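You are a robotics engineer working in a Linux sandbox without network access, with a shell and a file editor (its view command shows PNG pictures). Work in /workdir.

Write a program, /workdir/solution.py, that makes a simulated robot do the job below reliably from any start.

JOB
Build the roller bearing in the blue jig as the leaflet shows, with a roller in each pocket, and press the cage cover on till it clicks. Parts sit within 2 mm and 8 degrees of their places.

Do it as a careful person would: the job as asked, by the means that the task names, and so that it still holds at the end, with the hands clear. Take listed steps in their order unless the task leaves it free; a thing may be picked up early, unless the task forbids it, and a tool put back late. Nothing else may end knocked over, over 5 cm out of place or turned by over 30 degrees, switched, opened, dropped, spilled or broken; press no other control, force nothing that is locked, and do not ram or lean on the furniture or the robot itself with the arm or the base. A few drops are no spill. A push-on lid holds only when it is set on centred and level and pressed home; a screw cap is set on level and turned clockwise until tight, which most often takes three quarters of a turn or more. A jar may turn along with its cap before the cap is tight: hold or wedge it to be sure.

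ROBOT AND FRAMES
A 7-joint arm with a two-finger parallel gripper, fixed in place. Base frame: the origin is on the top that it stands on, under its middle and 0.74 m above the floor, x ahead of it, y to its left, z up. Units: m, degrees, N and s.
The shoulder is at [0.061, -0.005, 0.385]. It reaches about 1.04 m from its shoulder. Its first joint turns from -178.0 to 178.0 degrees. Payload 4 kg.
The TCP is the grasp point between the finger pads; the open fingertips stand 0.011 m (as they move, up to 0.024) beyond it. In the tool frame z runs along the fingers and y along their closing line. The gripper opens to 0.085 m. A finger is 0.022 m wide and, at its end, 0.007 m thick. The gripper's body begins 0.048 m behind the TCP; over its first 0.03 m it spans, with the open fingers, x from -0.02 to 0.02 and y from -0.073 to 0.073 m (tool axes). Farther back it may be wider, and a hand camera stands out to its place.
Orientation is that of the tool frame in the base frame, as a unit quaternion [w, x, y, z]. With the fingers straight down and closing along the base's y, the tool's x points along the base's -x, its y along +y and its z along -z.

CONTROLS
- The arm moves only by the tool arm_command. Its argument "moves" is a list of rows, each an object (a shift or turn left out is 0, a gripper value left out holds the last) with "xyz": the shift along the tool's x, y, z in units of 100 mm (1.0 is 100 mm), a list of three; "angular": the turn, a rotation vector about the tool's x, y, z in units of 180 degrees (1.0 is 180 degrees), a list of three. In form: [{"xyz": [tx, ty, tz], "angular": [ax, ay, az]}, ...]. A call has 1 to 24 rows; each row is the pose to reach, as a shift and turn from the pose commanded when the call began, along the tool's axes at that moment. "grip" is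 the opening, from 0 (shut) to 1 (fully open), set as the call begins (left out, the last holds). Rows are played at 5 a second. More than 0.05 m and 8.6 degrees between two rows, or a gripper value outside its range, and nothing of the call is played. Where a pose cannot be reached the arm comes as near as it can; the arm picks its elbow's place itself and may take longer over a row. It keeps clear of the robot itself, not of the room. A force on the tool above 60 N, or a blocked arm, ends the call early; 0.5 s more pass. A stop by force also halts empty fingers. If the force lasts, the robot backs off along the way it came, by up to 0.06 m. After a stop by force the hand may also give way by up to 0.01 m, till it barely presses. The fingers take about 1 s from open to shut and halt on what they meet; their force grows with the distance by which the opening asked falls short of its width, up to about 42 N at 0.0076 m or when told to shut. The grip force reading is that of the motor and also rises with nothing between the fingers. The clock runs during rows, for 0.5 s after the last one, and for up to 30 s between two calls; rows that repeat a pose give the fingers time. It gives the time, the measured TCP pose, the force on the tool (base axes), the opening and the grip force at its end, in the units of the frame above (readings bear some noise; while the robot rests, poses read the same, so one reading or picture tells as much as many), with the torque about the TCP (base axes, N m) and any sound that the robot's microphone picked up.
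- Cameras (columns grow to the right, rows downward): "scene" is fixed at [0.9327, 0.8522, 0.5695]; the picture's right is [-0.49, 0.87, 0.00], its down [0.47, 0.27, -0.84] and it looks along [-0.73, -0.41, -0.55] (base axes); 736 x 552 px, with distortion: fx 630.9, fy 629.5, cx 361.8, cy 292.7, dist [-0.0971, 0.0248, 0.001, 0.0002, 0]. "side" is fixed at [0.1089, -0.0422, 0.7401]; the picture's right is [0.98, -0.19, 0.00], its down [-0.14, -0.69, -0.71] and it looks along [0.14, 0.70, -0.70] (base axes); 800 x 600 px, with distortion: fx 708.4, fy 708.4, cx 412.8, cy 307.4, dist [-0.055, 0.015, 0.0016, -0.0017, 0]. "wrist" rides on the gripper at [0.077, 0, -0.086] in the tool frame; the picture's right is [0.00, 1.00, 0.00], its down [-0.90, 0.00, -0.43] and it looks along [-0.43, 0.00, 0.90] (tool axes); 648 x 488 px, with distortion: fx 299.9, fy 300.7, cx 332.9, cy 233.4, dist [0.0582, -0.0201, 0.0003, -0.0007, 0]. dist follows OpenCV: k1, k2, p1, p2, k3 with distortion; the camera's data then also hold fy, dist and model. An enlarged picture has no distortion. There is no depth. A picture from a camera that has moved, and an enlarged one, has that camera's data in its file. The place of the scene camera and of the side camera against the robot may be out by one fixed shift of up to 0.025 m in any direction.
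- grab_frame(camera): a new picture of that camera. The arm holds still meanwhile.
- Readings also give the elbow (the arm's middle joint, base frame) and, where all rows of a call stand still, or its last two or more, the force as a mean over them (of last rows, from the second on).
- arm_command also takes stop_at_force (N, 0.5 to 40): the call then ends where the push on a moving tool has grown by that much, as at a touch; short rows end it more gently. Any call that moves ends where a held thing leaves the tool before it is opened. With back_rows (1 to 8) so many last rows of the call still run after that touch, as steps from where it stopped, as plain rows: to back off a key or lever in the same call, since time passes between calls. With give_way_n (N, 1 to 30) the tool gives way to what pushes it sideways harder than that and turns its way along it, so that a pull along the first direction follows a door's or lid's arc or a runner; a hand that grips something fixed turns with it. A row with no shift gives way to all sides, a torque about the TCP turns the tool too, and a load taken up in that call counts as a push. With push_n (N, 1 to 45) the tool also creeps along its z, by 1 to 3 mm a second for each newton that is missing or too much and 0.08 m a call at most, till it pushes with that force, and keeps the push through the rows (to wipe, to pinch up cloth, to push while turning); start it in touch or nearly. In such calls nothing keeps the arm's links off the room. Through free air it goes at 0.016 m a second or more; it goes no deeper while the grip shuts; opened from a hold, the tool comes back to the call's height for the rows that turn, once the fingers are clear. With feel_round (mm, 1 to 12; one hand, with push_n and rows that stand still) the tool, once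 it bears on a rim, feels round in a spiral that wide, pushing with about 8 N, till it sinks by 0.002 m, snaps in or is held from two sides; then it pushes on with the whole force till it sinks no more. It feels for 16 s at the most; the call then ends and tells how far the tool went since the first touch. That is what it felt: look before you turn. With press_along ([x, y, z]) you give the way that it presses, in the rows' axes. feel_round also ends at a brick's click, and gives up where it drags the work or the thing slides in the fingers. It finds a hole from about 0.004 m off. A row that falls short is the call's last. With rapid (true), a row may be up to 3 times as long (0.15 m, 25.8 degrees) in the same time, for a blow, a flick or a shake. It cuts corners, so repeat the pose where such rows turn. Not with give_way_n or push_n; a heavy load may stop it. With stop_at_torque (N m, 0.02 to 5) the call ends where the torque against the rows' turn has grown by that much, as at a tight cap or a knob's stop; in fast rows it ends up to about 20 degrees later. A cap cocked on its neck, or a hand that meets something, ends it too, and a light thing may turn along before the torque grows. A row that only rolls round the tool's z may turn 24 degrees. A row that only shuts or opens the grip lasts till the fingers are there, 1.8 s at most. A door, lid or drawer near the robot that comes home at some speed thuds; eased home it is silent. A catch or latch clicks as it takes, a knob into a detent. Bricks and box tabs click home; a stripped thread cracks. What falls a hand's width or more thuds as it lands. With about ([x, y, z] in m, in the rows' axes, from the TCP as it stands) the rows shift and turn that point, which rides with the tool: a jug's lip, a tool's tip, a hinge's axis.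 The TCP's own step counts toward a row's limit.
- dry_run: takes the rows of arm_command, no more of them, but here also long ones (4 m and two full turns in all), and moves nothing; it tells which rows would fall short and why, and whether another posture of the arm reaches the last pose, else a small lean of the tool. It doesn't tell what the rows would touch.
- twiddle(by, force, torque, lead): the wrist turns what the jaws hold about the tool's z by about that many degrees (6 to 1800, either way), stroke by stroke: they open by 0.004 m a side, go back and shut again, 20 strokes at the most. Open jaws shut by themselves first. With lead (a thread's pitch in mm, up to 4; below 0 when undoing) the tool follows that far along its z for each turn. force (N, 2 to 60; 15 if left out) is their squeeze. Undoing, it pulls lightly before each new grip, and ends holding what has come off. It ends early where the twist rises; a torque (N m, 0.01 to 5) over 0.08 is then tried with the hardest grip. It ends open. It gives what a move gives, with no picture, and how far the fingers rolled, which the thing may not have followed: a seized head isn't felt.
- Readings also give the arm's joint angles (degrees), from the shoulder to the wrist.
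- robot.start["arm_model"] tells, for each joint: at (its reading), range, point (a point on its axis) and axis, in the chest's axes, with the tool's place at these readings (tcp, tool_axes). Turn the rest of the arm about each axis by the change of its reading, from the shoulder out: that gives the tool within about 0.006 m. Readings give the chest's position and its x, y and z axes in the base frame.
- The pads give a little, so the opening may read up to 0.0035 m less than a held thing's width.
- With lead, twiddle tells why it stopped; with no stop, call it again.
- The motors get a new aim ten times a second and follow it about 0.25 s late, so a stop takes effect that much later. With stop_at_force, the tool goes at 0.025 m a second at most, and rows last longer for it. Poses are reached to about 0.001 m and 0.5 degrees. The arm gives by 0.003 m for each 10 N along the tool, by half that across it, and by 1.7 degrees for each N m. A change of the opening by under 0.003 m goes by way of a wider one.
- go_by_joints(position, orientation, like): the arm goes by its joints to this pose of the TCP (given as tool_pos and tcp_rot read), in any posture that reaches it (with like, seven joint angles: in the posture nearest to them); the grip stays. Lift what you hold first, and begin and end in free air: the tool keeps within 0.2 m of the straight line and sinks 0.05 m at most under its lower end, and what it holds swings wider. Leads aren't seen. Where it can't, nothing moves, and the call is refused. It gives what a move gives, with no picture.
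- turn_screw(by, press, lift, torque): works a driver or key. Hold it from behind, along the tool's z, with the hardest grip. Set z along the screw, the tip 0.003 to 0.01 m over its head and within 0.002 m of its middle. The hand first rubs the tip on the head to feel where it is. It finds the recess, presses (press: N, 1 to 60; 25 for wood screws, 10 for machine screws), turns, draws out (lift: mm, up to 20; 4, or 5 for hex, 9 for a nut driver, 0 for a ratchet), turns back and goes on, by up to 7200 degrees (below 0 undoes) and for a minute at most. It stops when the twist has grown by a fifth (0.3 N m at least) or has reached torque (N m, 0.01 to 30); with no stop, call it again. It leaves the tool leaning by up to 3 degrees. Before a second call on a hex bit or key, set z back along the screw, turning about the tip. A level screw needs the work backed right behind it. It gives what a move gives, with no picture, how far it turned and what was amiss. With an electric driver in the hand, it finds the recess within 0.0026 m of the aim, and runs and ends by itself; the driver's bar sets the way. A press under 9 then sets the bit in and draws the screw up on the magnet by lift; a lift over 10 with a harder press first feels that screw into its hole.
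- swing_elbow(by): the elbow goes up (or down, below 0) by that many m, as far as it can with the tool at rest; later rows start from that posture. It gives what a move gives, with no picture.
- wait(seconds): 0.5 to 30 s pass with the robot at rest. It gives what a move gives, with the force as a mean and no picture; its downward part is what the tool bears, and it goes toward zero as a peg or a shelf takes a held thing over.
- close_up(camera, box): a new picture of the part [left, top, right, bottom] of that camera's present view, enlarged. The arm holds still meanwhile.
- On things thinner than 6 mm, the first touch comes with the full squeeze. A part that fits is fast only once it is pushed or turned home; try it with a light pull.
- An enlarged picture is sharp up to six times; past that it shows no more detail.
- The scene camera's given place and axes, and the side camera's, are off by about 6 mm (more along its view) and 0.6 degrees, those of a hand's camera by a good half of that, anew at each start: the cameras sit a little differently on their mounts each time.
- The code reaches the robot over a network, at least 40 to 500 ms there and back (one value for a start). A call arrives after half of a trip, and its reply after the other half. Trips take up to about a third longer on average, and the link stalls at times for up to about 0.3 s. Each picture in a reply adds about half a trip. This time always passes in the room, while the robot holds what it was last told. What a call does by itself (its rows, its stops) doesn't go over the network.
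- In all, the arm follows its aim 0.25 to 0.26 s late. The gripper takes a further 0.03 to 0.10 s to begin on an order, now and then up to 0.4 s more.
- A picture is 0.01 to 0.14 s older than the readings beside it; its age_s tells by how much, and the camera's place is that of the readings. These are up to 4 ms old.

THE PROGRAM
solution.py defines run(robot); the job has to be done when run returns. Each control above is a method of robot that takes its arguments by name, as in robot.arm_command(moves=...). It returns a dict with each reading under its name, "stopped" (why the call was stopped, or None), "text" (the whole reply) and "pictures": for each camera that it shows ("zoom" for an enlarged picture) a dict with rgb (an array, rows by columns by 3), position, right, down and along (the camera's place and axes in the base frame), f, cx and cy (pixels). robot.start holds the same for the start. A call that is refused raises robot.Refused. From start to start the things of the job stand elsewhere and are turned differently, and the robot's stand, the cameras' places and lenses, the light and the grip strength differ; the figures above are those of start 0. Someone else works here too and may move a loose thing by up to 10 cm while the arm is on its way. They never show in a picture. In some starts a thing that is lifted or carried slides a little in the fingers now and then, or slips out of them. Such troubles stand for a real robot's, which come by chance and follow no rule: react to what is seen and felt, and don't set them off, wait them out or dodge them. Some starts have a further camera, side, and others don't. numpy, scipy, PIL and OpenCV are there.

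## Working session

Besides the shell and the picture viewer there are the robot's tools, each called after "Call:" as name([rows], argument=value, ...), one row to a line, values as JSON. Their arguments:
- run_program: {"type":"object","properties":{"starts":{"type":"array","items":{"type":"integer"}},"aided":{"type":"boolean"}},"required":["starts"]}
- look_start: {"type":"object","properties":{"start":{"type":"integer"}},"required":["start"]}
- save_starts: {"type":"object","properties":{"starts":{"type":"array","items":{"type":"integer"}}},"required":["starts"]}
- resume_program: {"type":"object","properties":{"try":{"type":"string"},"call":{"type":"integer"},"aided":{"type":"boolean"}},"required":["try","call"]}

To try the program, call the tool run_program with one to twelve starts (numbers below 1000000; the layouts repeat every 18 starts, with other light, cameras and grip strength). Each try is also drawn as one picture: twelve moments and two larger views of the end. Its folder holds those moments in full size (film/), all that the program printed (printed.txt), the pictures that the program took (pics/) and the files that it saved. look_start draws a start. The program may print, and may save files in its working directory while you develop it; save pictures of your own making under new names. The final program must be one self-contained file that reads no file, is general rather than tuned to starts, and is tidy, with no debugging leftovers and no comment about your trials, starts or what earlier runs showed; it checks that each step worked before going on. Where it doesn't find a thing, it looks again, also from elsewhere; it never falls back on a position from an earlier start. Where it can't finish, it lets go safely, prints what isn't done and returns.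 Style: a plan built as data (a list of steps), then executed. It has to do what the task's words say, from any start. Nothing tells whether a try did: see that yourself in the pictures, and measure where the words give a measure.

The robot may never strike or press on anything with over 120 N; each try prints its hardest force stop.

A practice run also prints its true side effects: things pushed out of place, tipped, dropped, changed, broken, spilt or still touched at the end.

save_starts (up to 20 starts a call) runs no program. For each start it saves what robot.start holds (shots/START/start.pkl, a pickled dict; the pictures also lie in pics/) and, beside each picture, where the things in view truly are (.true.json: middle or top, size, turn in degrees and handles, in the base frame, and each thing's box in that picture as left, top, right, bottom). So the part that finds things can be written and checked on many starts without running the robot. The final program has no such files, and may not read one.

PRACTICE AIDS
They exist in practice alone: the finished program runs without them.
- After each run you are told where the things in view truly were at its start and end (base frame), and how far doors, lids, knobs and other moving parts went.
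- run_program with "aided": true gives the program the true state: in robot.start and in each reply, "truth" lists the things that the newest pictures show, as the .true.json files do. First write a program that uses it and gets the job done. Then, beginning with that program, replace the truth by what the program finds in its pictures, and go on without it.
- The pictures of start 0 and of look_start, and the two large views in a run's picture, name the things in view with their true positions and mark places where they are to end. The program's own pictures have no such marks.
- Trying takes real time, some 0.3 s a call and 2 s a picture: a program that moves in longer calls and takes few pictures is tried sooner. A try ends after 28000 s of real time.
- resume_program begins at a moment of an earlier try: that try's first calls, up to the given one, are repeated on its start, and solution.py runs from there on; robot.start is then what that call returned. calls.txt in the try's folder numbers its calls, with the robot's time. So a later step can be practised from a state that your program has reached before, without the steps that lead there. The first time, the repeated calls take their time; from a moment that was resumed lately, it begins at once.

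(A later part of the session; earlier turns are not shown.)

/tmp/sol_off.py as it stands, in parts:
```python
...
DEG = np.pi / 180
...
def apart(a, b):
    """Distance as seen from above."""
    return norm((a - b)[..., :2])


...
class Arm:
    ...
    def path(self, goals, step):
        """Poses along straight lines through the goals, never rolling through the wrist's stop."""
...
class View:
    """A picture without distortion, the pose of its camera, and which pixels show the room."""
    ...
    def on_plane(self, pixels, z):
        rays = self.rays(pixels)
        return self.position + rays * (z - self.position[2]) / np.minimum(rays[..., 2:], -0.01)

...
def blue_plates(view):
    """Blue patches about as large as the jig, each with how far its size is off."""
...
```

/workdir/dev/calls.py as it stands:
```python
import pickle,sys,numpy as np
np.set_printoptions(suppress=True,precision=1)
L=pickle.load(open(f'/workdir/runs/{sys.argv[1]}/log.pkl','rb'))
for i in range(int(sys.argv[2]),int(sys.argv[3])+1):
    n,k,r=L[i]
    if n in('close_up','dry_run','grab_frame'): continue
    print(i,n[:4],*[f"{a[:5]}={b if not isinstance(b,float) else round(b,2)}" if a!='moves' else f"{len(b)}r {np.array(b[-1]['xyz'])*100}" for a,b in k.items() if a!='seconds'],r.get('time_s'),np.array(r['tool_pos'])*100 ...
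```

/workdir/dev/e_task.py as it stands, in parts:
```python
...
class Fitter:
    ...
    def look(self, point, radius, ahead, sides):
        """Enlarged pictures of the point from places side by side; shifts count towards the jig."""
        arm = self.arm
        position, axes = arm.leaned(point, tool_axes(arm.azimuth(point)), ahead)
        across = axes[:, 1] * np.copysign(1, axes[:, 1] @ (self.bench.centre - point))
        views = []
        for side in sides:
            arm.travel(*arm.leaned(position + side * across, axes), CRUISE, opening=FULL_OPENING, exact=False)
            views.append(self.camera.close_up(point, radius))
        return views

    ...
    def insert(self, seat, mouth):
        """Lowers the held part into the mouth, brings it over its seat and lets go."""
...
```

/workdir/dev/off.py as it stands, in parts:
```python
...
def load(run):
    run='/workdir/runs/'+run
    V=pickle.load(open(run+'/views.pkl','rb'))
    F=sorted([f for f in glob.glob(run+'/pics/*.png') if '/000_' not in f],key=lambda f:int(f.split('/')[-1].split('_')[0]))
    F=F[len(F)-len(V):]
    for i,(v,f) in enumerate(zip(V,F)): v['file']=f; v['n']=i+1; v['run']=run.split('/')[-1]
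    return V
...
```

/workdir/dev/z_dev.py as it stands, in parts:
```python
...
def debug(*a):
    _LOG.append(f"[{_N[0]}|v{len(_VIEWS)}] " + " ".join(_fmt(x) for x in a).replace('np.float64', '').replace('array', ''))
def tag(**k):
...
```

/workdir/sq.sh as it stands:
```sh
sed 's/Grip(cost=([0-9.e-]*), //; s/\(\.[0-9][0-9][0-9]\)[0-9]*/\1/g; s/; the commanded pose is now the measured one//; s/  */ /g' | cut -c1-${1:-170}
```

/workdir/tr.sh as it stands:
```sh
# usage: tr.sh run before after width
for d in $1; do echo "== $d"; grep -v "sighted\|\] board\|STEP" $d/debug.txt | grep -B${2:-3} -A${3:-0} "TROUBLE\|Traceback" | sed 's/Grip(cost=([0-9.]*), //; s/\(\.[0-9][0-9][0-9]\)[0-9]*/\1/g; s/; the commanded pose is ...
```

Call:
run_program(starts=[36,37,40,42,45,48,51,39], aided=true)

```text
start 36: the program ran to its end; ended at 1541 s after 1120 calls; force stops 0; side effects: none; picture: runs/013_start36/film.png
truly, at the start (base frame, m): outer ring middle [0.136, 0.333, 0.014], turned -136.0 degrees; brass cage middle [0.046, 0.544, 0.012], turned 118.0 degrees; steel roller middle [0.092, 0.458, 0.01], turned -121.0 degrees; steel roller middle [0.176, 0.393, 0.01], turned 24.0 degrees; steel roller middle [0.226, 0.642, 0.01], turned -65.0 degrees; steel roller middle [0.198, 0.692, 0.01], turned -75.0 degrees; steel roller middle [0.447, 0.564, 0.01], turned 104.0 degrees; steel roller middle [0.416, 0.65, 0.01], turned 90.0 degrees; steel roller middle [0.195, 0.626, 0.007], turned -85.0 degrees; steel roller middle [0.401, 0.798, 0.01], turned 90.0 degrees; inner ring middle [0.007, 0.384, 0.017], turned 150.0 degrees; bronze cage cover middle [0.45, 0.734, 0.017], turned 81.0 degrees; drilled beech board middle [0.383, 0.555, 0.008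], turned 71.0 degrees
truly, at the end (base frame, m): outer ring middle [0.2, 0.507, 0.034], turned -151.0 degrees; brass cage middle [0.2, 0.507, 0.032], turned 136.0 degrees; steel roller middle [0.201, 0.48, 0.034], turned -124.0 degrees; steel roller middle [0.174, 0.506, 0.034], turned -56.0 degrees; steel roller middle [0.218, 0.526, 0.034], turned -102.0 degrees; steel roller middle [0.182, 0.488, 0.034], turned -113.0 degrees; steel roller middle [0.219, 0.489, 0.034], turned -166.0 degrees; steel roller middle [0.181, 0.525, 0.034], turned 154.0 degrees; steel roller middle [0.2, 0.533, 0.034], turned -78.0 degrees; steel roller middle [0.226, 0.508, 0.034], turned -13.0 degrees; inner ring middle [0.2, 0.507, 0.037], turned 122.0 degrees; bronze cage cover middle [0.2, 0.507, 0.047], turned 74.0 degrees; drilled beech board middle [0.383, 0.555, 0.008], turned 71.0 degrees; leaflet middle [-0.08, 0.705, 0.133], turned 58.0 degrees; ribbed beech block middle [0.45, 0.734, 0.007], turned 81.0 degrees
set the cage in the outer ring: dropped on purpose
put a roller in pocket 3: stopped in row 14: the held thing left the tool
put a roller in pocket 7: the roller has left the fingers
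put a roller in pocket 7: the arm fell short of its pose
set the inner ring between the rollers: dropped on purpose
lay the cover on the cage: dropped on purpose
The bearing is built.

start 37: the program ran to its end; ended at 1560 s after 998 calls; force stops 0; side effects: none; picture: runs/013_start37/film.png
truly, at the start (base frame, m): outer ring middle [0.362, -0.042, 0.014], turned 50.0 degrees; brass cage middle [0.115, -0.231, 0.012], turned 0.0 degrees; steel roller middle [0.3, -0.267, 0.01], turned 74.0 degrees; steel roller middle [0.446, -0.225, 0.018], turned -124.0 degrees; steel roller middle [0.363, -0.14, 0.018], turned -21.0 degrees; steel roller middle [0.512, -0.252, 0.01], turned -155.0 degrees; steel roller middle [0.26, -0.173, 0.01], turned 61.0 degrees; steel roller middle [0.271, -0.21, 0.01], turned 29.0 degrees; steel roller middle [0.834, -0.226, 0.01], turned 25.0 degrees; steel roller middle [0.587, -0.099, 0.01], turned 20.0 degrees; inner ring middle [0.368, -0.32, 0.017], turned -148.0 degrees; bronze cage cover middle [0.77, -0.182, 0.017], turned 1.0 degrees
truly, at the end (base frame, m): outer ring middle [0.4, -0.183, 0.034], turned 29.0 degrees; brass cage middle [0.399, -0.182, 0.032], turned 44.0 degrees; steel roller middle [0.418, -0.201, 0.034], turned 77.0 degrees; steel roller middle [0.381, -0.2, 0.034], turned -33.0 degrees; steel roller middle [0.392, -0.172, 0.035], turned 47.0 degrees; steel roller middle [0.374, -0.182, 0.034], turned 163.0 degrees; steel roller middle [0.478, -0.301, 0.01], turned 77.0 degrees; steel roller middle [0.426, -0.183, 0.034], turned 83.0 degrees; steel roller middle [0.834, -0.226, 0.01], turned 25.0 degrees; steel roller middle [0.399, -0.208, 0.034], turned -54.0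 degrees; inner ring middle [0.368, -0.32, 0.017], turned -148.0 degrees; bronze cage cover middle [0.77, -0.182, 0.017], turned 1.0 degrees; drilled beech board middle [0.61, -0.188, 0.008], turned 0.0 degrees; leaflet middle [0.46, 0.162, 0.133], turned -9.0 degrees
set the cage in the outer ring: stopped in row 13: the held thing left the tool
put a roller in pocket 4: dropped on purpose
put a roller in pocket 6: dropped on purpose
put a roller in pocket 6: the hand cannot bring the roller to its seat
put a roller in pocket 6: the hand cannot get at the roller
put a roller in pocket 6: the hand cannot get at the roller
put a roller in pocket 6: the hand cannot bring the roller to its seat
put a roller in pocket 6: the hand cannot get at the roller
Not done: put a roller in pocket 6; put a roller in pocket 7; put a roller in pocket 8; set the inner ring between the rollers; lay the cover on the cage; press the cover on till it clicks

start 40: the program ran to its end; ended at 1501 s after 994 calls; force stops 0; side effects: none; picture: runs/013_start40/film.png
truly, at the start (base frame, m): outer ring middle [0.578, -0.376, 0.014], turned 159.0 degrees; brass cage middle [0.372, -0.371, 0.012], turned -62.0 degrees; steel roller middle [0.454, -0.352, 0.01], turned 116.0 degrees; steel roller middle [0.395, -0.207, 0.018], turned -108.0 degrees; steel roller middle [0.531, -0.134, 0.01], turned -77.0 degrees; steel roller middle [0.602, -0.145, 0.01], turned 173.0 degrees; steel roller middle [0.745, -0.159, 0.01], turned -101.0 degrees; steel roller middle [0.662, -0.335, 0.01], turned 158.0 degrees; steel roller middle [0.879, -0.222, 0.01], turned 165.0 degrees; steel roller middle [0.826, -0.165, 0.01], turned 2.0 degrees; inner ring middle [0.428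, -0.119, 0.017], turned -68.0 degrees; bronze cage cover middle [0.839, -0.34, 0.017], turned -30.0 degrees; drilled beech board middle [0.66, -0.238, 0.008], turned 0.0 degrees; round die insert middle [0.03, -0.278, 0.007], turned 0.0 degrees; bronze guide bush middle [0.037, -0.208, 0.013], turned 0.0 degrees
truly, at the end (base frame, m): outer ring middle [0.45, -0.233, 0.034], turned 167.0 degrees; brass cage middle [0.45, -0.233, 0.032], turned -45.0 degrees; steel roller middle [0.432, -0.214, 0.034], turned 104.0 degrees; steel roller middle [0.424, -0.233, 0.034], turned -80.0 degrees; steel roller middle [0.469, -0.215, 0.034], turned -5.0 degrees; steel roller middle [0.476, -0.233, 0.034], turned -166.0 degrees; steel roller middle [0.432, -0.251, 0.034], turned -37.0 degrees; steel roller middle [0.45, -0.207, 0.034], turned 102.0 degrees; steel roller middle [0.468, -0.251, 0.034], turned 144.0 degrees; steel roller middle [0.45, -0.259, 0.034], turned -76.0 degrees; inner ring middle [0.45, -0.233, 0.037], turned -71.0 degrees; bronze cage cover middle [0.45, -0.233, 0.047], turned -34.0 degrees; drilled beech board middle [0.66, -0.238, 0.008], turned 0.0 degrees; leaflet middle [0.444, 0.073, 0.133], turned 11.0 degrees
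set the cage in the outer ring: the cage is no longer where it was
set the cage in the outer ring: stopped in row 1: the held thing left the tool
put a roller in pocket 8: the roller is no longer where it was
set the inner ring between the rollers: the inner ring has left the fingers
lay the cover on the cage: dropped on purpose
The bearing is built.

start 42: the program ran to its end; ended at 1625 s after 1131 calls; force stops 0; side effects: none; picture: runs/013_start42/film.png
truly, at the start (base frame, m): outer ring middle [0.253, -0.351, 0.014], turned 177.0 degrees; brass cage middle [0.155, -0.147, 0.012], turned -4.0 degrees; steel roller middle [0.223, -0.107, 0.01], turned -157.0 degrees; steel roller middle [0.31, -0.282, 0.01], turned 102.0 degrees; steel roller middle [0.528, -0.276, 0.01], turned -9.0 degrees; steel roller middle [0.594, -0.304, 0.01], turned 171.0 degrees; steel roller middle [0.33, -0.054, 0.01], turned 58.0 degrees; steel roller middle [0.293, -0.114, 0.007], turned -23.0 degrees; steel roller middle [0.507, -0.008, 0.007], turned 156.0 degrees; steel roller middle [0.435, -0.122, 0.01], turned 72.0 degrees; inner ring middle [0.186, -0.216, 0.017], turned 79.0 degrees; bronze cage cover middle [0.756, -0.181, 0.017], turned -36.0 degrees; drilled beech board middle [0.545, -0.083, 0.008], turned -2.0 degrees
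truly, at the end (base frame, m): outer ring middle [0.35, -0.183, 0.034], turned -148.0 degrees; brass cage middle [0.351, -0.182, 0.032], turned -4.0 degrees; steel roller middle [0.332, -0.164, 0.049], turned -125.0 degrees; steel roller middle [0.37, -0.166, 0.034], turned -174.0 degrees; steel roller middle [0.376, -0.184, 0.034], turned 29.0 degrees; steel roller middle [0.352, -0.156, 0.034], turned 103.0 degrees; steel roller middle [0.349, -0.208, 0.034], turned -36.0 degrees; steel roller middle [0.368, -0.202, 0.034], turned 163.0 degrees; steel roller middle [0.332, -0.199, 0.034], turned -16.0 degrees; steel roller middle [0.325, -0.181, 0.034], turned 78.0 degrees; inner ring middle [0.186, -0.216, 0.017], turned 79.0 degrees; bronze cage cover middle [0.756, -0.181, 0.017], turned -36.0 degrees; drilled beech board middle [0.545, -0.083, 0.008], turned -2.0 degrees; leaflet middle [0.416, 0.122, 0.133], turned -7.0 degrees
put a roller in pocket 5: dropped on purpose
put a roller in pocket 8: dropped on purpose
put a roller in pocket 8: the fingers missed the roller
put a roller in pocket 8: the fingers missed the roller
put a roller in pocket 8: the fingers missed the roller
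put a roller in pocket 8: the fingers missed the roller
put a roller in pocket 8: the hand cannot get at the roller
Not done: put a roller in pocket 8; set the inner ring between the rollers; lay the cover on the cage; press the cover on till it clicks

start 45: the program ran to its end; ended at 15 s after 8 calls; force stops 3, the hardest at 69 N; side effects: none; picture: runs/013_start45/film.png
truly, at the start (base frame, m): outer ring middle [0.289, -0.406, 0.014], turned 123.0 degrees; brass cage middle [0.264, -0.029, 0.012], turned -139.0 degrees; steel roller middle [0.439, -0.199, 0.01], turned -25.0 degrees; steel roller middle [0.616, -0.301, 0.01], turned 149.0 degrees; steel roller middle [0.373, -0.258, 0.01], turned 133.0 degrees; steel roller middle [0.671, -0.139, 0.01], turned -172.0 degrees; steel roller middle [0.354, -0.104, 0.01], turned -91.0 degrees; steel roller middle [0.556, -0.317, 0.01], turned 153.0 degrees; steel roller middle [0.759, -0.121, 0.01], turned -91.0 degrees; steel roller middle [0.485, -0.042, 0.01], turned -175.0 degrees; inner ring middle [0.275, -0.301, 0.017], turned 161.0 degrees; bronze cage cover middle [0.745, -0.288, 0.017], turned -8.0 degrees; drilled beech board middle [0.564, -0.159, 0.008], turned -5.0 degrees; leaflet middle [0.364, 0.156, 0.133], turned 1.0 degrees; ribbed beech block middle [0.745, -0.288, 0.007], turned -8.0 degrees
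truly, at the end (base frame, m): outer ring middle [0.289, -0.406, 0.014], turned 123.0 degrees; brass cage middle [0.264, -0.029, 0.012], turned -139.0 degrees; steel roller middle [0.439, -0.199, 0.01], turned -25.0 degrees; steel roller middle [0.616, -0.301, 0.01], turned 149.0 degrees; steel roller middle [0.373, -0.258, 0.01], turned 133.0 degrees; steel roller middle [0.671, -0.139, 0.01], turned -172.0 degrees; steel roller middle [0.354, -0.104, 0.01], turned -91.0 degrees; steel roller middle [0.556, -0.317, 0.01], turned 153.0 degrees; steel roller middle [0.759, -0.121, 0.01], turned -91.0 degrees; steel roller middle [0.485, -0.042, 0.01], turned -175.0 degrees; inner ring middle [0.275, -0.301, 0.017], turned 161.0 degrees; bronze cage cover middle [0.745, -0.288, 0.017], turned -8.0 degrees; leaflet middle [0.364, 0.156, 0.133], turned 1.0 degrees; small orange bin middle [0.79, 0.232, 0.05], turned 4.0 degrees
find the jig: stopped in row 22: the force on the tool passed its limit at 63 N (the readings are from after the stop)
find the jig: stopped in row 3: the force on the tool passed its limit at 60 N (the readings are from after the stop)
find the jig: stopped in row 3: the force on the tool passed its limit at 69 N (the readings are from after the stop)
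Not done: find the jig; find the parts; set the outer ring in the jig; set the cage in the outer ring; put a roller in pocket 1; put a roller in pocket 2; put a roller in pocket 3; put a roller in pocket 4; put a roller in pocket 5; put a roller in pocket 6; put a roller in pocket 7; put a roller in pocket 8; set the inner ring between the rollers; lay the cover on the cage; press the cover on till it clicks

start 48: the program ran to its end; ended at 948 s after 492 calls; force stops 0; side effects: none; picture: runs/013_start48/film.png
truly, at the start (base frame, m): outer ring middle [0.104, 0.319, 0.014], turned -52.0 degrees; brass cage middle [0.258, 0.36, 0.012], turned -109.0 degrees; steel roller middle [0.246, 0.196, 0.018], turned -3.0 degrees; steel roller middle [0.589, 0.116, 0.01], turned 59.0 degrees; steel roller middle [0.554, 0.221, 0.01], turned -27.0 degrees; steel roller middle [0.765, 0.24, 0.01], turned -143.0 degrees; steel roller middle [0.735, 0.19, 0.01], turned 21.0 degrees; steel roller middle [0.428, 0.105, 0.01], turned -174.0 degrees; steel roller middle [0.677, 0.142, 0.01], turned 33.0 degrees; steel roller middle [0.62, 0.32, 0.01], turned -120.0 degrees; inner ring middle [0.344, 0.109, 0.017], turned -150.0 degrees; bronze cage cover middle [0.655, 0.243, 0.017], turned 26.0 degrees; drilled beech board middle [0.493, 0.27, 0.008], turned 8.0 degrees; ribbed beech block middle [0.655, 0.243, 0.007], turned 26.0 degrees
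truly, at the end (base frame, m): outer ring middle [0.3, 0.217, 0.034], turned -104.0 degrees; brass cage middle [0.302, 0.216, 0.035], turned -134.0 degrees; steel roller middle [0.246, 0.196, 0.018], turned -3.0 degrees; steel roller middle [0.589, 0.116, 0.01], turned 59.0 degrees; steel roller middle [0.554, 0.221, 0.01], turned -27.0 degrees; steel roller middle [0.765, 0.24, 0.01], turned -143.0 degrees; steel roller middle [0.735, 0.19, 0.01], turned 21.0 degrees; steel roller middle [0.428, 0.105, 0.01], turned -174.0 degrees; steel roller middle [0.677, 0.142, 0.01], turned 33.0 degrees; steel roller middle [0.62, 0.32, 0.01], turned -120.0 degrees; inner ring middle [0.344, 0.109, 0.017], turned -150.0 degrees; bronze cage cover middle [0.655, 0.243, 0.017], turned 26.0 degrees; drilled beech board middle [0.493, 0.27, 0.008], turned 8.0 degrees; ribbed beech block middle [0.655, 0.243, 0.007], turned 26.0 degrees; leaflet middle [0.268, 0.569, 0.133], turned -3.0 degrees
set the cage in the outer ring: dropped on purpose
set the cage in the outer ring: the hand cannot get at the cage
set the cage in the outer ring: the hand cannot get at the cage
set the cage in the outer ring: the hand cannot get at the cage
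set the cage in the outer ring: the hand cannot get at the cage
set the cage in the outer ring: the hand cannot get at the cage
Not done: set the cage in the outer ring; put a roller in pocket 1; put a roller in pocket 2; put a roller in pocket 3; put a roller in pocket 4; put a roller in pocket 5; put a roller in pocket 6; put a roller in pocket 7; put a roller in pocket 8; set the inner ring between the rollers; lay the cover on the cage; press the cover on till it clicks

start 51: the program ran to its end; ended at 1103 s after 744 calls; force stops 0; side effects: none; picture: runs/013_start51/film.png
truly, at the start (base frame, m): outer ring middle [0.316, 0.204, 0.014], turned -141.0 degrees; brass cage middle [0.333, 0.368, 0.012], turned 144.0 degrees; steel roller middle [0.753, 0.137, 0.01], turned 56.0 degrees; steel roller middle [0.605, 0.355, 0.01], turned -176.0 degrees; steel roller middle [0.859, 0.188, 0.01], turned 91.0 degrees; steel roller middle [0.941, 0.275, 0.01], turned 16.0 degrees; steel roller middle [0.719, 0.107, 0.01], turned -3.0 degrees; steel roller middle [0.393, 0.296, 0.01], turned -29.0 degrees; steel roller middle [0.537, 0.145, 0.01], turned 150.0 degrees; steel roller middle [0.644, 0.301, 0.01], turned 36.0 degrees; inner ring middle [0.217, 0.047, 0.017], turned 37.0 degrees; bronze cage cover middle [0.901, 0.154, 0.017], turned -22.0 degrees; drilled beech board middle [0.71, 0.212, 0.008], turned 0.0 degrees
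truly, at the end (base frame, m): outer ring middle [0.5, 0.217, 0.034], turned -148.0 degrees; brass cage middle [0.5, 0.218, 0.032], turned 135.0 degrees; steel roller middle [0.492, 0.208, 0.036], turned 56.0 degrees; steel roller middle [0.481, 0.199, 0.034], turned -170.0 degrees; steel roller middle [0.859, 0.188, 0.01], turned 91.0 degrees; steel roller middle [0.941, 0.275, 0.01], turned 16.0 degrees; steel roller middle [0.5, 0.191, 0.034], turned 78.0 degrees; steel roller middle [0.393, 0.296, 0.01], turned -29.0 degrees; steel roller middle [0.509, 0.231, 0.033], turned 88.0 degrees; steel roller middle [0.474, 0.218, 0.034], turned 15.0 degrees; inner ring middle [0.217, 0.047, 0.017], turned 37.0 degrees; bronze cage cover middle [0.901, 0.154, 0.017], turned -22.0 degrees; drilled beech board middle [0.71, 0.212, 0.008], turned 0.0 degrees; leaflet middle [0.548, 0.562, 0.133], turned 5.0 degrees
put a roller in pocket 2: dropped on purpose
put a roller in pocket 4: dropped on purpose
put a roller in pocket 4: the hand cannot get at the roller
put a roller in pocket 4: the hand cannot get at the roller
put a roller in pocket 4: the hand cannot get at the roller
put a roller in pocket 4: the hand cannot get at the roller
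put a roller in pocket 4: the hand cannot get at the roller
Not done: put a roller in pocket 4; put a roller in pocket 5; put a roller in pocket 6; put a roller in pocket 7; put a roller in pocket 8; set the inner ring between the rollers; lay the cover on the cage; press the cover on till it clicks

start 39: the program ran to its end; ended at 1165 s after 923 calls; force stops 0; side effects: none; picture: runs/013_start39/film.png
truly, at the start (base frame, m): outer ring middle [0.168, -0.326, 0.014], turned -104.0 degrees; brass cage middle [0.305, -0.363, 0.012], turned -115.0 degrees; steel roller middle [0.628, -0.328, 0.01], turned -96.0 degrees; steel roller middle [0.571, -0.164, 0.01], turned -97.0 degrees; steel roller middle [0.48, -0.186, 0.01], turned 9.0 degrees; steel roller middle [0.29, -0.211, 0.018], turned 67.0 degrees; steel roller middle [0.427, -0.356, 0.01], turned -26.0 degrees; steel roller middle [0.586, -0.105, 0.01], turned -25.0 degrees; steel roller middle [0.779, -0.222, 0.01], turned -83.0 degrees; steel roller middle [0.434, -0.288, 0.01], turned -156.0 degrees; inner ring middle [0.208, -0.076, 0.017], turned 29.0 degrees; bronze cage cover middle [0.727, -0.175, 0.017], turned -2.0 degrees; round die insert middle [-0.07, -0.278, 0.007], turned 0.0 degrees; round die insert middle [-0.125, -0.278, 0.007], turned 0.0 degrees; bronze guide bush middle [-0.063, -0.208, 0.013], turned 0.0 degrees
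truly, at the end (base frame, m): outer ring middle [0.35, -0.233, 0.034], turned -59.0 degrees; brass cage middle [0.35, -0.233, 0.032], turned -89.0 degrees; steel roller middle [0.369, -0.214, 0.034], turned -30.0 degrees; steel roller middle [0.369, -0.251, 0.034], turned -122.0 degrees; steel roller middle [0.332, -0.252, 0.034], turned 142.0 degrees; steel roller middle [0.35, -0.207, 0.034], turned -144.0 degrees; steel roller middle [0.351, -0.259, 0.034], turned -77.0 degrees; steel roller middle [0.376, -0.233, 0.034], turned -7.0 degrees; steel roller middle [0.331, -0.215, 0.034], turned -111.0 degrees; steel roller middle [0.324, -0.234, 0.034], turned -124.0 degrees; inner ring middle [0.35, -0.233, 0.037], turned 18.0 degrees; bronze cage cover middle [0.35, -0.233, 0.047], turned 32.0 degrees; drilled beech board middle [0.562, -0.25, 0.008], turned -4.0 degrees; leaflet middle [0.348, 0.134, 0.133], turned 11.0 degrees
set the outer ring in the jig: stopped in row 8: the held thing left the tool
put a roller in pocket 5: stopped in row 6: the held thing left the tool
lay the cover on the cage: dropped on purpose
The bearing is built.
```

View /workdir/runs/013_start45/film.png

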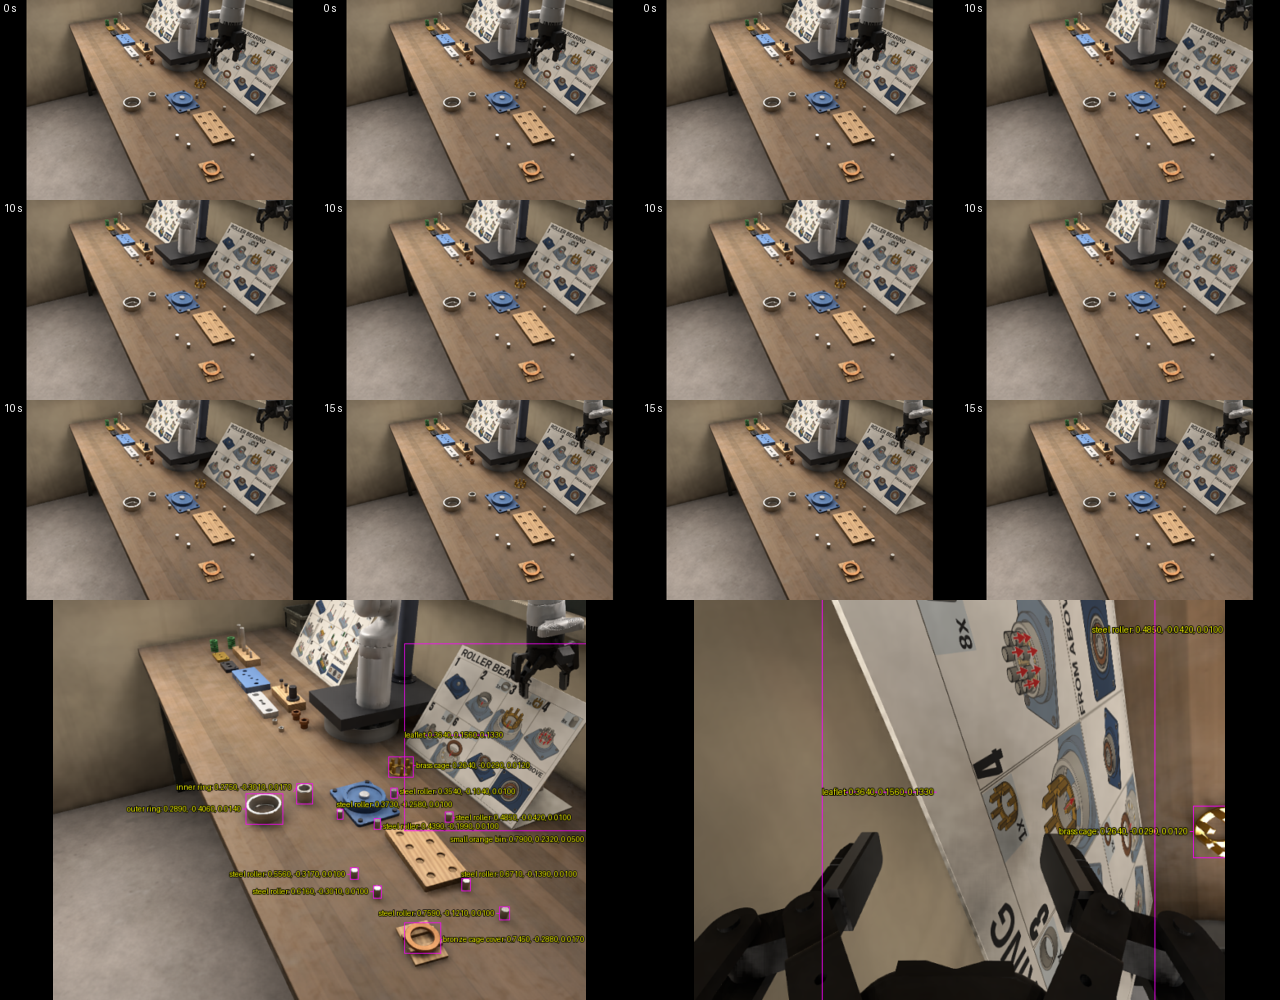

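```bash
cd /workdir; cat runs/013_start45/debug.txt | sh sq.sh 220; python3 dev/calls.py 013_start45 0 9 j; ls runs/013_start45/pics
```

```text
[0|v0] STEP find the jig 0
[2|v0] swivel? [ -14. 30. 0. 90. -0. 60. -166.] [12.1, 34.8, 43.6, 90.6, -25.8, 64.9, -142.6]
[3|v0] swivel! [-14.6, 30.4, 0.4, 89.2, 0.0, 60.7, -165.1] None
[4|v0] reply: ['stops so far: 1, the hardest at 63 N', 'stopped in row 22: the force on the tool passed its limit at 63 N (the readings are from after the stop)'] [0.416, 0.219, 0.318] [1.7, -3.1, 0.6]
[4|v0] TROUBLE stopped in row 22: the force on the tool passed its limit at 63 N (the readings are from after the stop) 
[4|v0] STEP find the jig 1
[5|v0] reply: ['stops so far: 2, the hardest at 63 N', 'stopped in row 3: the force on the tool passed its limit at 60 N (the readings are from after the stop)'] [0.424, 0.218, 0.319] [1.2, 0.1, 1.2]
[5|v0] TROUBLE stopped in row 3: the force on the tool passed its limit at 60 N (the readings are from after the stop) 
[5|v0] STEP find the jig 2
[6|v0] reply: ['stops so far: 3, the hardest at 69 N', 'stopped in row 3: the force on the tool passed its limit at 69 N (the readings are from after the stop)'] [0.434, 0.215, 0.316] [-0.7, -2.6, -2.2]
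[6|v0] TROUBLE stopped in row 3: the force on the tool passed its limit at 69 N (the readings are from after the stop) 
[6|v0] STEP take the hand clear 0
[7|v0] reply: ['stops so far: 3, the hardest at 69 N'] [0.436, 0.211, 0.252] [-0.6, -0.8, 0.7]
[8|v0] reply: ['stops so far: 3, the hardest at 69 N'] [0.436, 0.211, 0.253] [-0.4, -1.1, 0.6]
0 star 0.0 [ 529.3 -123.6  282.6] [0.7, 0.5, 0.2] 0.0853 0.1  [12.1, 34.8, 43.6, 90.6, -25.8, 64.9, -142.6] [0.2986, 0.0438, 0.7305]
1 arm_ 1r [0. 0. 0.] 1.1 [ 529.3 -123.5  282.7] [-0.2, -0.6, 0.0] 0.0853 0.1  [12.1, 34.8, 43.6, 90.6, -25.8, 64.9, -142.6] [0.2986, 0.0438, 0.7305]
2 wait 2.2 [ 529.3 -123.5  282.6] [0.5, -0.6, 0.7] 0.0853 0.0  [12.1, 34.8, 43.6, 90.6, -25.8, 64.9, -142.6] [0.2986, 0.0438, 0.7305]
3 go_b posit=[0.5293, -0.12357, 0.2826] orien=[0.0, 6.123233995736766e-17, 1.0, 0.0] like=[-14.178141515106704, 30.006012582760913, 0.0, 89.99047054324792, -0.0, 60.00351687399117, -165.8218584848933] 4.9 [ 528.8 -123.4  282.7] [0.4, 0.1, -0.4] 0.0853 0.2  [-14.6, 30.4, 0.4, 89.2, 0.0, 60.7, -165.1] [0.263, -0.0601, 0.746]
4 arm_ 24r [160.5 448.5 -37.4] grip=1.0 9.9 [416.7 219.3 318.7] [1.7, -3.1, 0.6] 0.0853 0.1 stopped in row 22: the force on the tool passed it [-5.2, 20.1, -41.5, 106.0, 9.9, 50.4, -73.5] [0.2007, -0.0213, 0.7824]
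5 arm_ 13r [-232.3 -155.1   34.5] grip=1.0 11.3 [424.6 218.2 319.1] [1.2, 0.1, 1.2] 0.0832 1.7 stopped in row 3: the force on the tool passed its [-7.1, 20.4, -42.7, 106.2, 10.1, 48.9, -66.6] [0.2018, -0.0246, 0.7827]
6 arm_ 12r [-221.4 -176.3   36.7] grip=1.0 12.7 [434.1 215.8 316.3] [-0.7, -2.6, -2.2] 0.085 0.3 stopped in row 3: the force on the tool passed its [-11.6, 21.5, -45.5, 107.2, 9.4, 46.0, -56.8] [0.2073, -0.0344, 0.7799]
7 arm_ 2r [-0.8 16.3 64.3] 13.8 [436.3 211.4 252.8] [-0.6, -0.8, 0.7] 0.0824 0.1  [-3.4, 26.4, -38.3, 112.7, 18.7, 36.3, -63.2] [0.2432, -0.0187, 0.7654]
8 wait 14.9 [436.5 211.2 253.6] [-0.4, -1.1, 0.6] 0.0824 0.0  [-3.4, 26.3, -38.3, 112.7, 18.7, 36.3, -63.3] [0.241, -0.0182, 0.7623]
000_scene.json
000_scene.png
000_side.json
000_side.png
000_wrist.json
000_wrist.pngTraceback (most recent call last):
  File "/workdir/dev/calls.py", line 5, in <module>
    n,k,r=L[i]
          ~^^^
IndexError: list index out of range
```

Call:
save_starts(starts=[45,27,9,36,37,39,40,42,48,51])

```text
shots/45: start.pkl, pics/000_scene.true.json, pics/000_wrist.true.json, pics/000_side.true.json
shots/27: start.pkl, pics/000_scene.true.json, pics/000_wrist.true.json, pics/000_side.true.json
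shots/9: start.pkl, pics/000_scene.true.json, pics/000_wrist.true.json, pics/000_side.true.json
shots/36: start.pkl, pics/000_scene.true.json, pics/000_wrist.true.json, pics/000_side.true.json
shots/37: start.pkl, pics/000_scene.true.json, pics/000_wrist.true.json, pics/000_side.true.json
shots/39: start.pkl, pics/000_scene.true.json, pics/000_wrist.true.json, pics/000_side.true.json
shots/40: start.pkl, pics/000_scene.true.json, pics/000_wrist.true.json, pics/000_side.true.json
shots/42: start.pkl, pics/000_scene.true.json, pics/000_wrist.true.json, pics/000_side.true.json
shots/48: start.pkl, pics/000_scene.true.json, pics/000_wrist.true.json, pics/000_side.true.json
shots/51: start.pkl, pics/000_scene.true.json, pics/000_wrist.true.json, pics/000_side.true.json
```

```bash
cd /workdir && ls shots | wc -l && cat > /tmp/t15.py <<'EOF'
import sys,time,re,json; sys.path.insert(0,'dev')
from off import *
JP={}
for r in sorted(glob.glob('runs/0*_*')):
    try: J=[d['jig'] for d in pickle.load(open(r+'/views.pkl','rb')) if d.get('kind')=='survey']
    except Exception: continue
    if J: JP[int(r.split('start')[1])%18]=J[0]
pickle.dump(JP,open('/tmp/JP.pkl','wb'))
print({k:(JP[k][0][:2].round(2).tolist(),round(JP[k][1]/DEG)) for k in sorted(JP)})
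for s in sorted(int(x) for x in os.listdir('shots')):
    S=pickle.load(open(f'shots/{s}/start.pkl','rb')); c=JP.get(s%18,[np.zeros(3)])[0]
    out=[]
    for n,p in S['pictures'].items():
        v=View(p); P=blue_plates(v)
        t=[m for m,j in P if apart(j.centre,c)<.05]; f=[(round(m,2),(j.centre-c)[:2].round(2).tolist()) for m,j in P if apart(j.centre,c)>=.05]
        out.append(f"{n[:2]} {round(t[0],2) if t else '-'} {f[0] if f else ''}")
        if n=='scene': aim=(v.on_plane(v.centre,0)-c)[:2]
    print(s,aim,' | '.join(out).replace('np.float64',''))
EOF
python3 /tmp/t15.py
```

```text
26
{0: ([0.2, 0.51], 45), 1: ([0.4, -0.18], -180), 2: ([0.5, 0.22], 180), 3: ([0.35, -0.23], 180), 4: ([0.45, -0.23], 0), 5: ([0.5, 0.22], 180), 6: ([0.35, -0.18], -180), 7: ([0.45, -0.23], -180), 8: ([0.4, 0.22], 180), 9: ([0.35, -0.18], -180), 10: ([0.5, 0.22], 0), 11: ([0.4, -0.23], 180), 12: ([0.3, 0.22], -180), 13: ([0.4, -0.23], -180), 14: ([0.4, -0.18], 180), 15: ([0.5, 0.22], 180), 16: ([0.5, 0.22], -180), 17: ([0.45, -0.23], -180)}
0 [-0.03 -0.09] sc 0.22 ((0.6), [-0.25, 0.28]) | wr -  | si 0.17 ((0.74), [-0.14, 0.36])
1 [0.08 0.04] sc 0.19 ((0.5), [0.07, 0.66]) | wr 0.1  | si 0.07 
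2 [-0.03  0.01] sc 0.3 ((0.48), [0.07, 0.31]) | wr 0.77  | si 0.17 ((0.9), [0.12, 0.29])
3 [-0.02 -0.01] sc 0.32 ((0.43), [0.09, 0.4]) | wr 0.12  | si 0.34 ((0.32), [-0.05, 0.73])
4 [ 0.06 -0.08] sc 0.17 ((0.57), [0.1, 0.3]) | wr 0.05 ((0.6), [0.19, 0.31]) | si 0.12 
5 [0.17 0.08] sc 0.29 ((0.55), [0.26, 0.29]) | wr 0.73  | si - ((0.79), [-0.05, 0.02])
7 [ 0.05 -0.02] sc 0.15 ((0.49), [0.17, 0.38]) | wr 0.06  | si 0.13 ((0.9), [0.23, 0.37])
8 [ 0.04 -0.04] sc 0.19 ((0.7), [0.07, 0.3]) | wr 0.05 ((0.75), [0.13, 0.27]) | si 0.07 
9 [ 0.13 -0.03] sc 0.21 ((0.59), [0.2, 0.34]) | wr 0.55  | si 0.27 ((0.64), [0.09, 0.37])
10 [-0.13  0.02] sc 0.5  | wr 0.09 ((0.63), [0.15, 0.27]) | si 0.11 
11 [0.06 0.03] sc 0.19 ((0.67), [0.08, 0.33]) | wr 0.07  | si 0.05 
12 [0.01 0.11] sc 0.28 ((0.43), [0.07, 0.36]) | wr -  | si 0.45 ((0.82), [-0.93, 0.02])
13 [-0.   -0.05] sc 0.22 ((0.61), [0.11, 0.36]) | wr 0.38  | si 0.08 
14 [-0.03  0.02] sc 0.29 ((0.58), [0.06, 0.31]) | wr 0.63  | si 0.14 ((0.85), [0.18, 0.31])
15 [0.08 0.04] sc 0.12 ((0.84), [0.2, 0.34]) | wr 0.08  | si 0.11 
16 [-0.02 -0.02] sc 0.12 ((0.65), [0.11, 0.35]) | wr 0.07 ((0.69), [0.2, 0.33]) | si 0.08 
17 [-0.04  0.04] sc 0.35 ((0.53), [0.06, 0.3]) | wr 0.12 ((0.49), [0.17, 0.25]) | si 0.12 ((0.85), [0.11, 0.25])
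27 [-0.03 -0.1 ] sc 0.27 ((0.44), [0.11, 0.38]) | wr 0.17  | si 0.64 
36 [ 0.06 -0.04] sc 0.14 ((0.81), [-0.19, 0.27]) | wr -  | si 0.11 ((0.84), [-0.14, 0.37])
37 [-0.02  0.06] sc 0.29 ((0.38), [0.16, 0.34]) | wr 0.23  | si 0.08 
39 [-0.02 -0.02] sc 0.05  | wr 0.4  | si 0.41 ((0.65), [0.08, 0.42])
40 [-0.03 -0.07] sc 0.19 ((0.74), [-0.87, -0.0]) | wr 0.23  | si 0.34 ((0.27), [-0.03, 0.67])
42 [ 0.16 -0.08] sc 0.08  | wr 0.23 ((0.52), [0.24, 0.27]) | si 0.32 ((0.65), [-0.94, 0.02])
45 [-0.04 -0.1 ] sc 0.33 ((0.61), [-0.9, 0.02]) | wr - ((0.6), [0.18, 0.31]) | si 0.31 ((0.22), [-0.01, 0.72])
48 [-0.02  0.12] sc 0.37 ((0.68), [0.04, 0.39]) | wr -  | si 0.18 ((0.74), [-0.83, -0.02])
51 [-0.   -0.01] sc 0.14 ((0.55), [0.14, 0.33]) | wr 0.31  | si 0.32 ((0.85), [0.28, 0.41])
```

```bash
cd /workdir && sh tr.sh runs/013_start42 9 2 190 44; echo; grep -A16 DROP runs/013_start48/debug.txt | grep -v "sighted\|board" | sh sq.sh 190; grep -B9 "fell short" runs/013_start36/debug.txt | sh sq.sh 250;  grep -B12 "cannot bring" runs/013_start37/debug.txt | head -14 | sh sq.sh 190
```

```text
== runs/013_start42
[445|v87] inspect <cage [ 349.2 -183.22 31.05] tilt 0.1 yaw 1.7 m 1.00 err [ 0.2 -0.2 -0.9] tyaw 2.0> [-0.58 -0.16 31.05]
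[445|v87] inspect <roller [ 367.76 -200.83 32.79] tilt 1.2 m 1.00 err [-0.2 0.2 -1.2]> [-0.34 0.46 -1.21] -1.06
[452|v89] level [0] <roller [ 527.99 -276.66 9.69] tilt 0.0 m 1.00 err [-0. -0.7 -0.3]>
[452|v89] examined <roller [ 527.99 -276.66 9.69] tilt 0.0 m 1.00 err [-0. -0.7 -0.3]>
[453|v89] chosen 0.00 width=0.014, yaw=(5.759), tilt=(0.0), low=(0.002), ahead=(-0.010))
[456|v90] last look <roller [ 528.05 -276.28 9.65] tilt 0.0 m 1.00 err [ 0.1 -0.3 -0.3]>
[461|v90] gripped 13.80 16.50 [ 0.65 -0.62 -0.08] [-0.86 -0.16 26.65] [0.4, 0.5, -0.1]
[462|v91] in grip <roller [ 528.24 -276.83 9.63] tilt 0.0 m 0.96 err [ 0.2 -0.8 -0.4]>
[468|v91] DROP 4 roller [ 3.13 -2.75 17.02]
[468|v91] TROUBLE dropped on purpose 
[529|v109] inspect <cage [ 349.26 -183.27 31.37] tilt 0.1 yaw 1.6 m 0.90 err [ 0.3 -0.3 -0.6] tyaw 2.0> [-0.53 -0.22 31.37]
[529|v109] inspect <roller [ 374.76 -185.05 32.72] tilt 6.4 m 0.39 err [ 6.8 16. -1.3]> [-0.88 -2.05 -1.28] -0.56
--
[713|v141] reply: ['stopped in row 9: the force on the tool '] [0.365, -0.076, 0.035] [-0.3, -0.7, 0.0]
[713|v141] parked <roller [361.09 -75.75 9.79] tilt 0.7 m 1.00 err [ 2.1 -0.7 -38.2]> [360. -75. 0.]
[722|v143] level [0] <roller [360.72 -75.59 9.88] tilt 0.0 m 1.00 err [ 0.7 -0.6 -0.1]>
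[722|v143] examined <roller [360.72 -75.59 9.88] tilt 0.0 m 1.00 err [ 0.7 -0.6 -0.1]>
[723|v143] chosen 0.01 width=0.014, yaw=(6.021), tilt=(0.0), low=(0.002), ahead=(-0.010))
[726|v144] last look <roller [360.61 -75.54 9.84] tilt 0.0 m 1.00 err [ 0.6 -0.5 -0.2]>
[731|v144] gripped 13.60 17.40 [ 0.09 -0.06 0.52] [-0.11 -0.09 27.06] [0.7, -0.2, 0.9]
[732|v145] in grip <roller [360.88 -75.9 9.82] tilt 0.0 m 0.90 err [ 0.9 0.1 -0.2]>
[738|v145] DROP 7 roller [ 5.56 1.13 15.16]
[738|v145] TROUBLE dropped on purpose 
[749|v147] swivel? [-31. 16. 0. 104. -0. 60. 90.] [-72.7, 26.9, -57.1, 102.4, 24.7, 64.5, 65.8]
[750|v147] swivel! [-32.4, 16.6, 0.0, 103.9, -0.1, 59.5, 91.0] None
--
[807|v163] inspect <cage [ 350.61 -183.6 31.37] tilt 0.1 yaw 1.7 m 0.91 err [-0.4 0.4 -0.6] tyaw 2.0> [ 0.83 -0.54 31.37]
[807|v163] inspect <roller [ 335.34 -165.51 34.92] tilt 5.8 m 0.36 err [ 5.3 1.5 -13.1] ttilt 52> [ 3.88 -0.69 0.92] 1.58
[816|v166] level [0] <roller [ 333.59 -202.37 33.95] tilt 0.0 m 0.67 err [ 0.6 -0.4 -0. ] ttilt 180>
[816|v166] level [90] <roller [ 333.59 -202.37 33.95] tilt 0.0 m 0.67 err [ 0.6 -0.4 -0. ] ttilt 180>
[816|v166] leaning <roller [ 329.45 -166.59 46.98] lying -142.3 m 0.92 err [-0.6 0.4 -1. ] ttilt 52>
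[816|v166] stray <roller [ 329.45 -166.59 46.98] lying -142.3 m 0.92 err [-0.6 0.4 -1. ] ttilt 52> [-20.33 16.47 46.98]
[817|v166] chosen 12.11 width=0.02, yaw=(-0.913), tilt=(0.0), low=(0.003), ahead=(-0.010))
[820|v167] last look <roller [ 329.33 -166.4 46.98] lying -142.3 m 0.92 err [-0.7 0.6 -1. ] ttilt 52>
[823|v167] gripped 14.00 3.60 [-0.83 0.2 1.14] [ 0.72 -0.56 29.02] [-1.4, -0.2, 3.1]
[823|v167] TROUBLE the fingers missed the roller 
[883|v185] inspect <cage [ 350.53 -183.24 31.27] tilt 0.1 yaw 0.5 m 0.91 err [-0.5 -0.2 -0.7] tyaw 0.0> [ 0.75 -0.18 31.27]
[883|v185] inspect <roller [ 334.17 -163.93 33.66] tilt 7.1 m 0.35 err [ 3.2 2.1 -15.3] ttilt 54> [ 2.71 0.9 -0.34] 0.44
[892|v188] level [0] <roller [ 334.74 -162.83 36.98] tilt 0.0 m 0.28 err [ 3.7 3.2 -12. ] ttilt 54>
[892|v188] level [90] <roller [ 331.07 -166.9 49.03] lying 17.0 m 0.41 err [ 0.1 -0.9 0. ] ttilt 54>
[892|v188] leaning <roller [ 330.19 -166.1 47.19] lying -143.2 m 0.91 err [-0.8 -0.1 -1.8] ttilt 54>
[892|v188] stray <roller [ 330.19 -166.1 47.19] lying -143.2 m 0.91 err [-0.8 -0.1 -1.8] ttilt 54> [-19.59 16.96 47.19]
[893|v188] chosen 12.12 width=0.02, yaw=(-0.928), tilt=(0.0), low=(0.003), ahead=(-0.010))
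[896|v189] last look <roller [ 330.24 -166.02 47.23] lying -143.2 m 0.89 err [-0.8 -0. -1.8] ttilt 54>

[144|v36] DROP 0 cage [-3.46 -0.02 13.74]
[144|v36] TROUBLE dropped on purpose 
[144|v36] STEP set the cage in the outer ring 1
[203|v54] inspect <cage [302.3 215.53 33.89] tilt 5.1 yaw 0.8 m 0.98 err [ 0.3 -0.5 -1.1] tyaw 1.0 ttilt 5> [ 2.15 -1.44 33.89]
[203|v54] inspect <cage [302.3 215.53 33.89] tilt 5.1 yaw 0.8 m 0.98 err [ 0.3 -0.5 -1.1] tyaw 1.0 ttilt 5> [ 2.15 -1.44 1.89] 4.45
[212|v57] level [0, 180] <cage [301.19 215.76 32.27] tilt 0.0 yaw 44.8 m 0.35 err [-0.8 -0.2 -2.7] tyaw 1.0 ttilt 5>
[212|v57] level [90] <cage [301.19 215.76 32.27] tilt 0.0 yaw 44.8 m 0.35 err [-0.8 -0.2 -2.7] tyaw 1.0 ttilt 5>
[212|v57] leaning <cage [302.44 215.6 33.81] tilt 5.1 yaw 0.8 m 0.91 err [ 0.4 -0.4 -1.2] tyaw 1.0 ttilt 5>
[212|v57] stray <cage [302.44 215.6 33.81] tilt 5.1 yaw 0.8 m 0.91 err [ 0.4 -0.4 -1.2] tyaw 1.0 ttilt 5> [ 2.29 -1.37 33.81]
[212|v57] chosen inf None
[212|v57] TROUBLE the hand cannot get at the cage 
[212|v57] STEP set the cage in the outer ring 2
[223|v60] swivel? [21. 49. 0. 46. -0. 85. -3.] [44.0, 44.4, 47.5, 68.6, -35.6, 68.4, 20.0]
[224|v60] swivel! [20.8, 49.1, -0.1, 46.6, 0.1, 84.4, -2.1] None
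[678|v148] swivel! [52.8, 52.7, -2.2, 93.6, 88.5, -36.4, -46.5] None
[681|v149] last look <roller [269.89 689.59 6.55] lying 107.5 m 0.90 err [-0.1 0.6 -0.5] ttilt 90>
[686|v149] gripped 14.00 36.70 [ 1.11 -0.15 -0.2 ] [-2.19 -1.01 25.63] [0.3, -0.8, 0.4]
[687|v150] in grip <roller [270.84 690.35 6.55] lying 106.9 m 1.00 err [-0.2 0.3 -0.5] ttilt 90>
[690|v150] chosen 0.53 (([0.29, 0.61, 0. ]), (-0.345))
[692|v150] swivel? [71. 66. 0. 37. -0. 78. 36.] [53.7, 53.1, -2.1, 92.0, 89.5, -36.0, -48.3]
[694|v150] swivel? [71. 66. 0. 37. -0. 78. 36.] [53.7, 53.1, -2.1, 92.0, 89.5, -36.0, -48.3]
[695|v150] reply: ['out of reach, approached as far as the arm can: row 12 (row 12: joint 7 at its end (1 is at the shoulder); short by 0.002 m and 5.0 degrees)'] [0.294, 0.624, 0.179] [0.3, 0.5, -0.2]
[696|v150] SHORT [0.29 0.62 0.18] [0.3 0.61 0.18]
[696|v150] TROUBLE the arm fell short of its pose 
[664|v146] swivel? [-24. 32. 0. 111. -0. 37. -11.] [-7.3, 46.5, 33.3, 92.1, -24.7, 70.3, 14.1]
[665|v146] swivel! [-24.6, 31.7, 0.6, 111.8, -0.4, 36.5, -9.9] None
[668|v147] held 13.30 [ 7.81 0.1 29.28] [ 0.05 -0.02 -0.18] <roller [ 521.32 -286.45 48.73] tilt 0.4 m 1.00 err [ 0.3 -0.5 -0.3] ttilt 2>
[670|v147] reply: ['stopped in row 9: the force on the tool '] [0.509, -0.272, 0.030] [0.0, 0.7, 1.0]
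[670|v147] parked <roller [ 528.42 -283.75 9.43] tilt 0.4 m 1.00 err [ 7.4 2.2 -39.6] ttilt 2> [ 525. -285. 0.]
[679|v149] level [0] <roller [ 528.35 -283.79 9.69] tilt 0.0 m 1.00 err [ 0.3 0.2 -0.3]>
[679|v149] examined <roller [ 528.35 -283.79 9.69] tilt 0.0 m 1.00 err [ 0.3 0.2 -0.3]>
[680|v149] chosen 0.00 width=0.014, yaw=(5.759), tilt=(0.0), low=(0.002), ahead=(-0.010))
[683|v150] last look <roller [ 528.35 -283.78 9.67] tilt 0.0 m 1.00 err [ 0.3 0.2 -0.3]>
[688|v150] gripped 14.10 27.80 [-0.75 -0.22 -0.18] [ 0.57 -0.63 26.52] [0.2, -0.3, 0.4]
[689|v151] in grip <roller [ 528.02 -284.47 9.67] tilt 0.0 m 0.96 err [ 0. -0.5 -0.3]>
[691|v151] chosen inf None
[691|v151] TROUBLE the hand cannot bring the roller to its seat 
--
```

```bash
cd /workdir && for s in 36 39 40; do echo == $s; grep -A40 "DROP 0 cage cover" runs/013_start$s/debug.txt | grep "inspect\|stray\|chosen\|held\|touch\|lowered" | sh sq.sh 170; done; for s in 37 51; do echo == $s; grep "DROP\|stray" runs/013_start$s/debug.txt | sh sq.sh 170; done
```

```text
== 36
[1100|v234] inspect <cage cover [200.2 507.26 47.88] tilt 0.2 m 0.99 err [ 0.2 0.3 -1.1]> [0.55 0.05 0.88] 0.97
[1104|v234] touch 0.40 ['thud', 'snap']
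== 39
[912|v194] inspect <cage cover [ 350.26 -232.77 48.2 ] tilt 0.1 m 0.96 err [ 0.3 0.2 -0.8]> [0.53 0.17 1.2 ] 1.27
[916|v194] touch 0.40 ['snap']
== 40
[984|v222] inspect <cage cover [ 449.55 -232.97 47.46] tilt 0.2 m 0.99 err [-0.4 0. -1.5]> [-0.29 -0.05 0.46] 0.56
[988|v222] touch 0.30 ['snap']
== 37
[398|v84] DROP 3 roller [ 2.3 -0.33 10.95]
[471|v105] stray <roller [ 391.89 -172.86 34.2 ] lying 150.1 m 0.44 err [-0.1 0.1 -1.8] ttilt 77> [-7.87 10.1 34.2 ]
[578|v123] DROP 5 roller [-2.02 1.04 12.4 ]
[649|v144] stray <roller [ 419.94 -165.61 47.89] lying -35.3 m 0.91 err [-0.1 -0.6 -0.1] ttilt 52> [20.18 17.35 47.89]
[769|v173] stray <roller [ 391.63 -171.8 34.05] lying -23.4 m 0.86 err [-0.4 0.2 -1. ] ttilt 64> [-8.13 11.16 34.05]
[837|v194] stray <roller [ 391.53 -171.54 33.67] lying -23.3 m 0.86 err [-0.5 0.5 -1.3] ttilt 64> [-8.23 11.42 33.67]
[902|v215] stray <roller [ 423.19 -192.77 46. ] lying 67.7 m 0.34 err [ 5.2 8.2 12. ]> [23.43 -9.8 46. ]
[996|v241] stray <roller [ 391.49 -171.56 33.56] lying -23.3 m 0.85 err [-0.5 0.4 -1.4] ttilt 64> [-8.28 11.4 33.56]
== 51
[226|v50] DROP 1 roller [ 0.95 -2.59 17.35]
[295|v71] stray <roller [504.14 217.11 34.05] lying 166.4 m 0.33 err [ -4.9 -13.9 1.1] ttilt 102> [ 4.2 0.06 34.05]
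[406|v89] DROP 3 roller [ 1.35 -2.51 14.45]
[475|v110] stray <roller [491.86 207.82 34.46] lying 146.1 m 0.89 err [-0.1 -0.2 -1.5] ttilt 90> [-8.08 -9.24 34.46]
[540|v131] stray <roller [491.76 207.88 34.38] lying 146.4 m 0.89 err [-0.2 -0.1 -1.6] ttilt 90> [-8.19 -9.17 34.38]
[610|v152] stray <roller [491.59 207.76 34.2 ] lying 146.1 m 0.85 err [-0.4 -0.2 -1.8] ttilt 90> [-8.35 -9.29 34.2 ]
[676|v173] stray <roller [491.99 207.98 34.55] lying 146.2 m 0.86 err [-0. -0. -1.5] ttilt 90> [-7.96 -9.08 34.55]
[742|v194] stray <roller [491.81 207.95 34.3 ] lying 146.4 m 0.86 err [-0.2 -0. -1.7] ttilt 90> [-8.13 -9.1 34.3 ]
```

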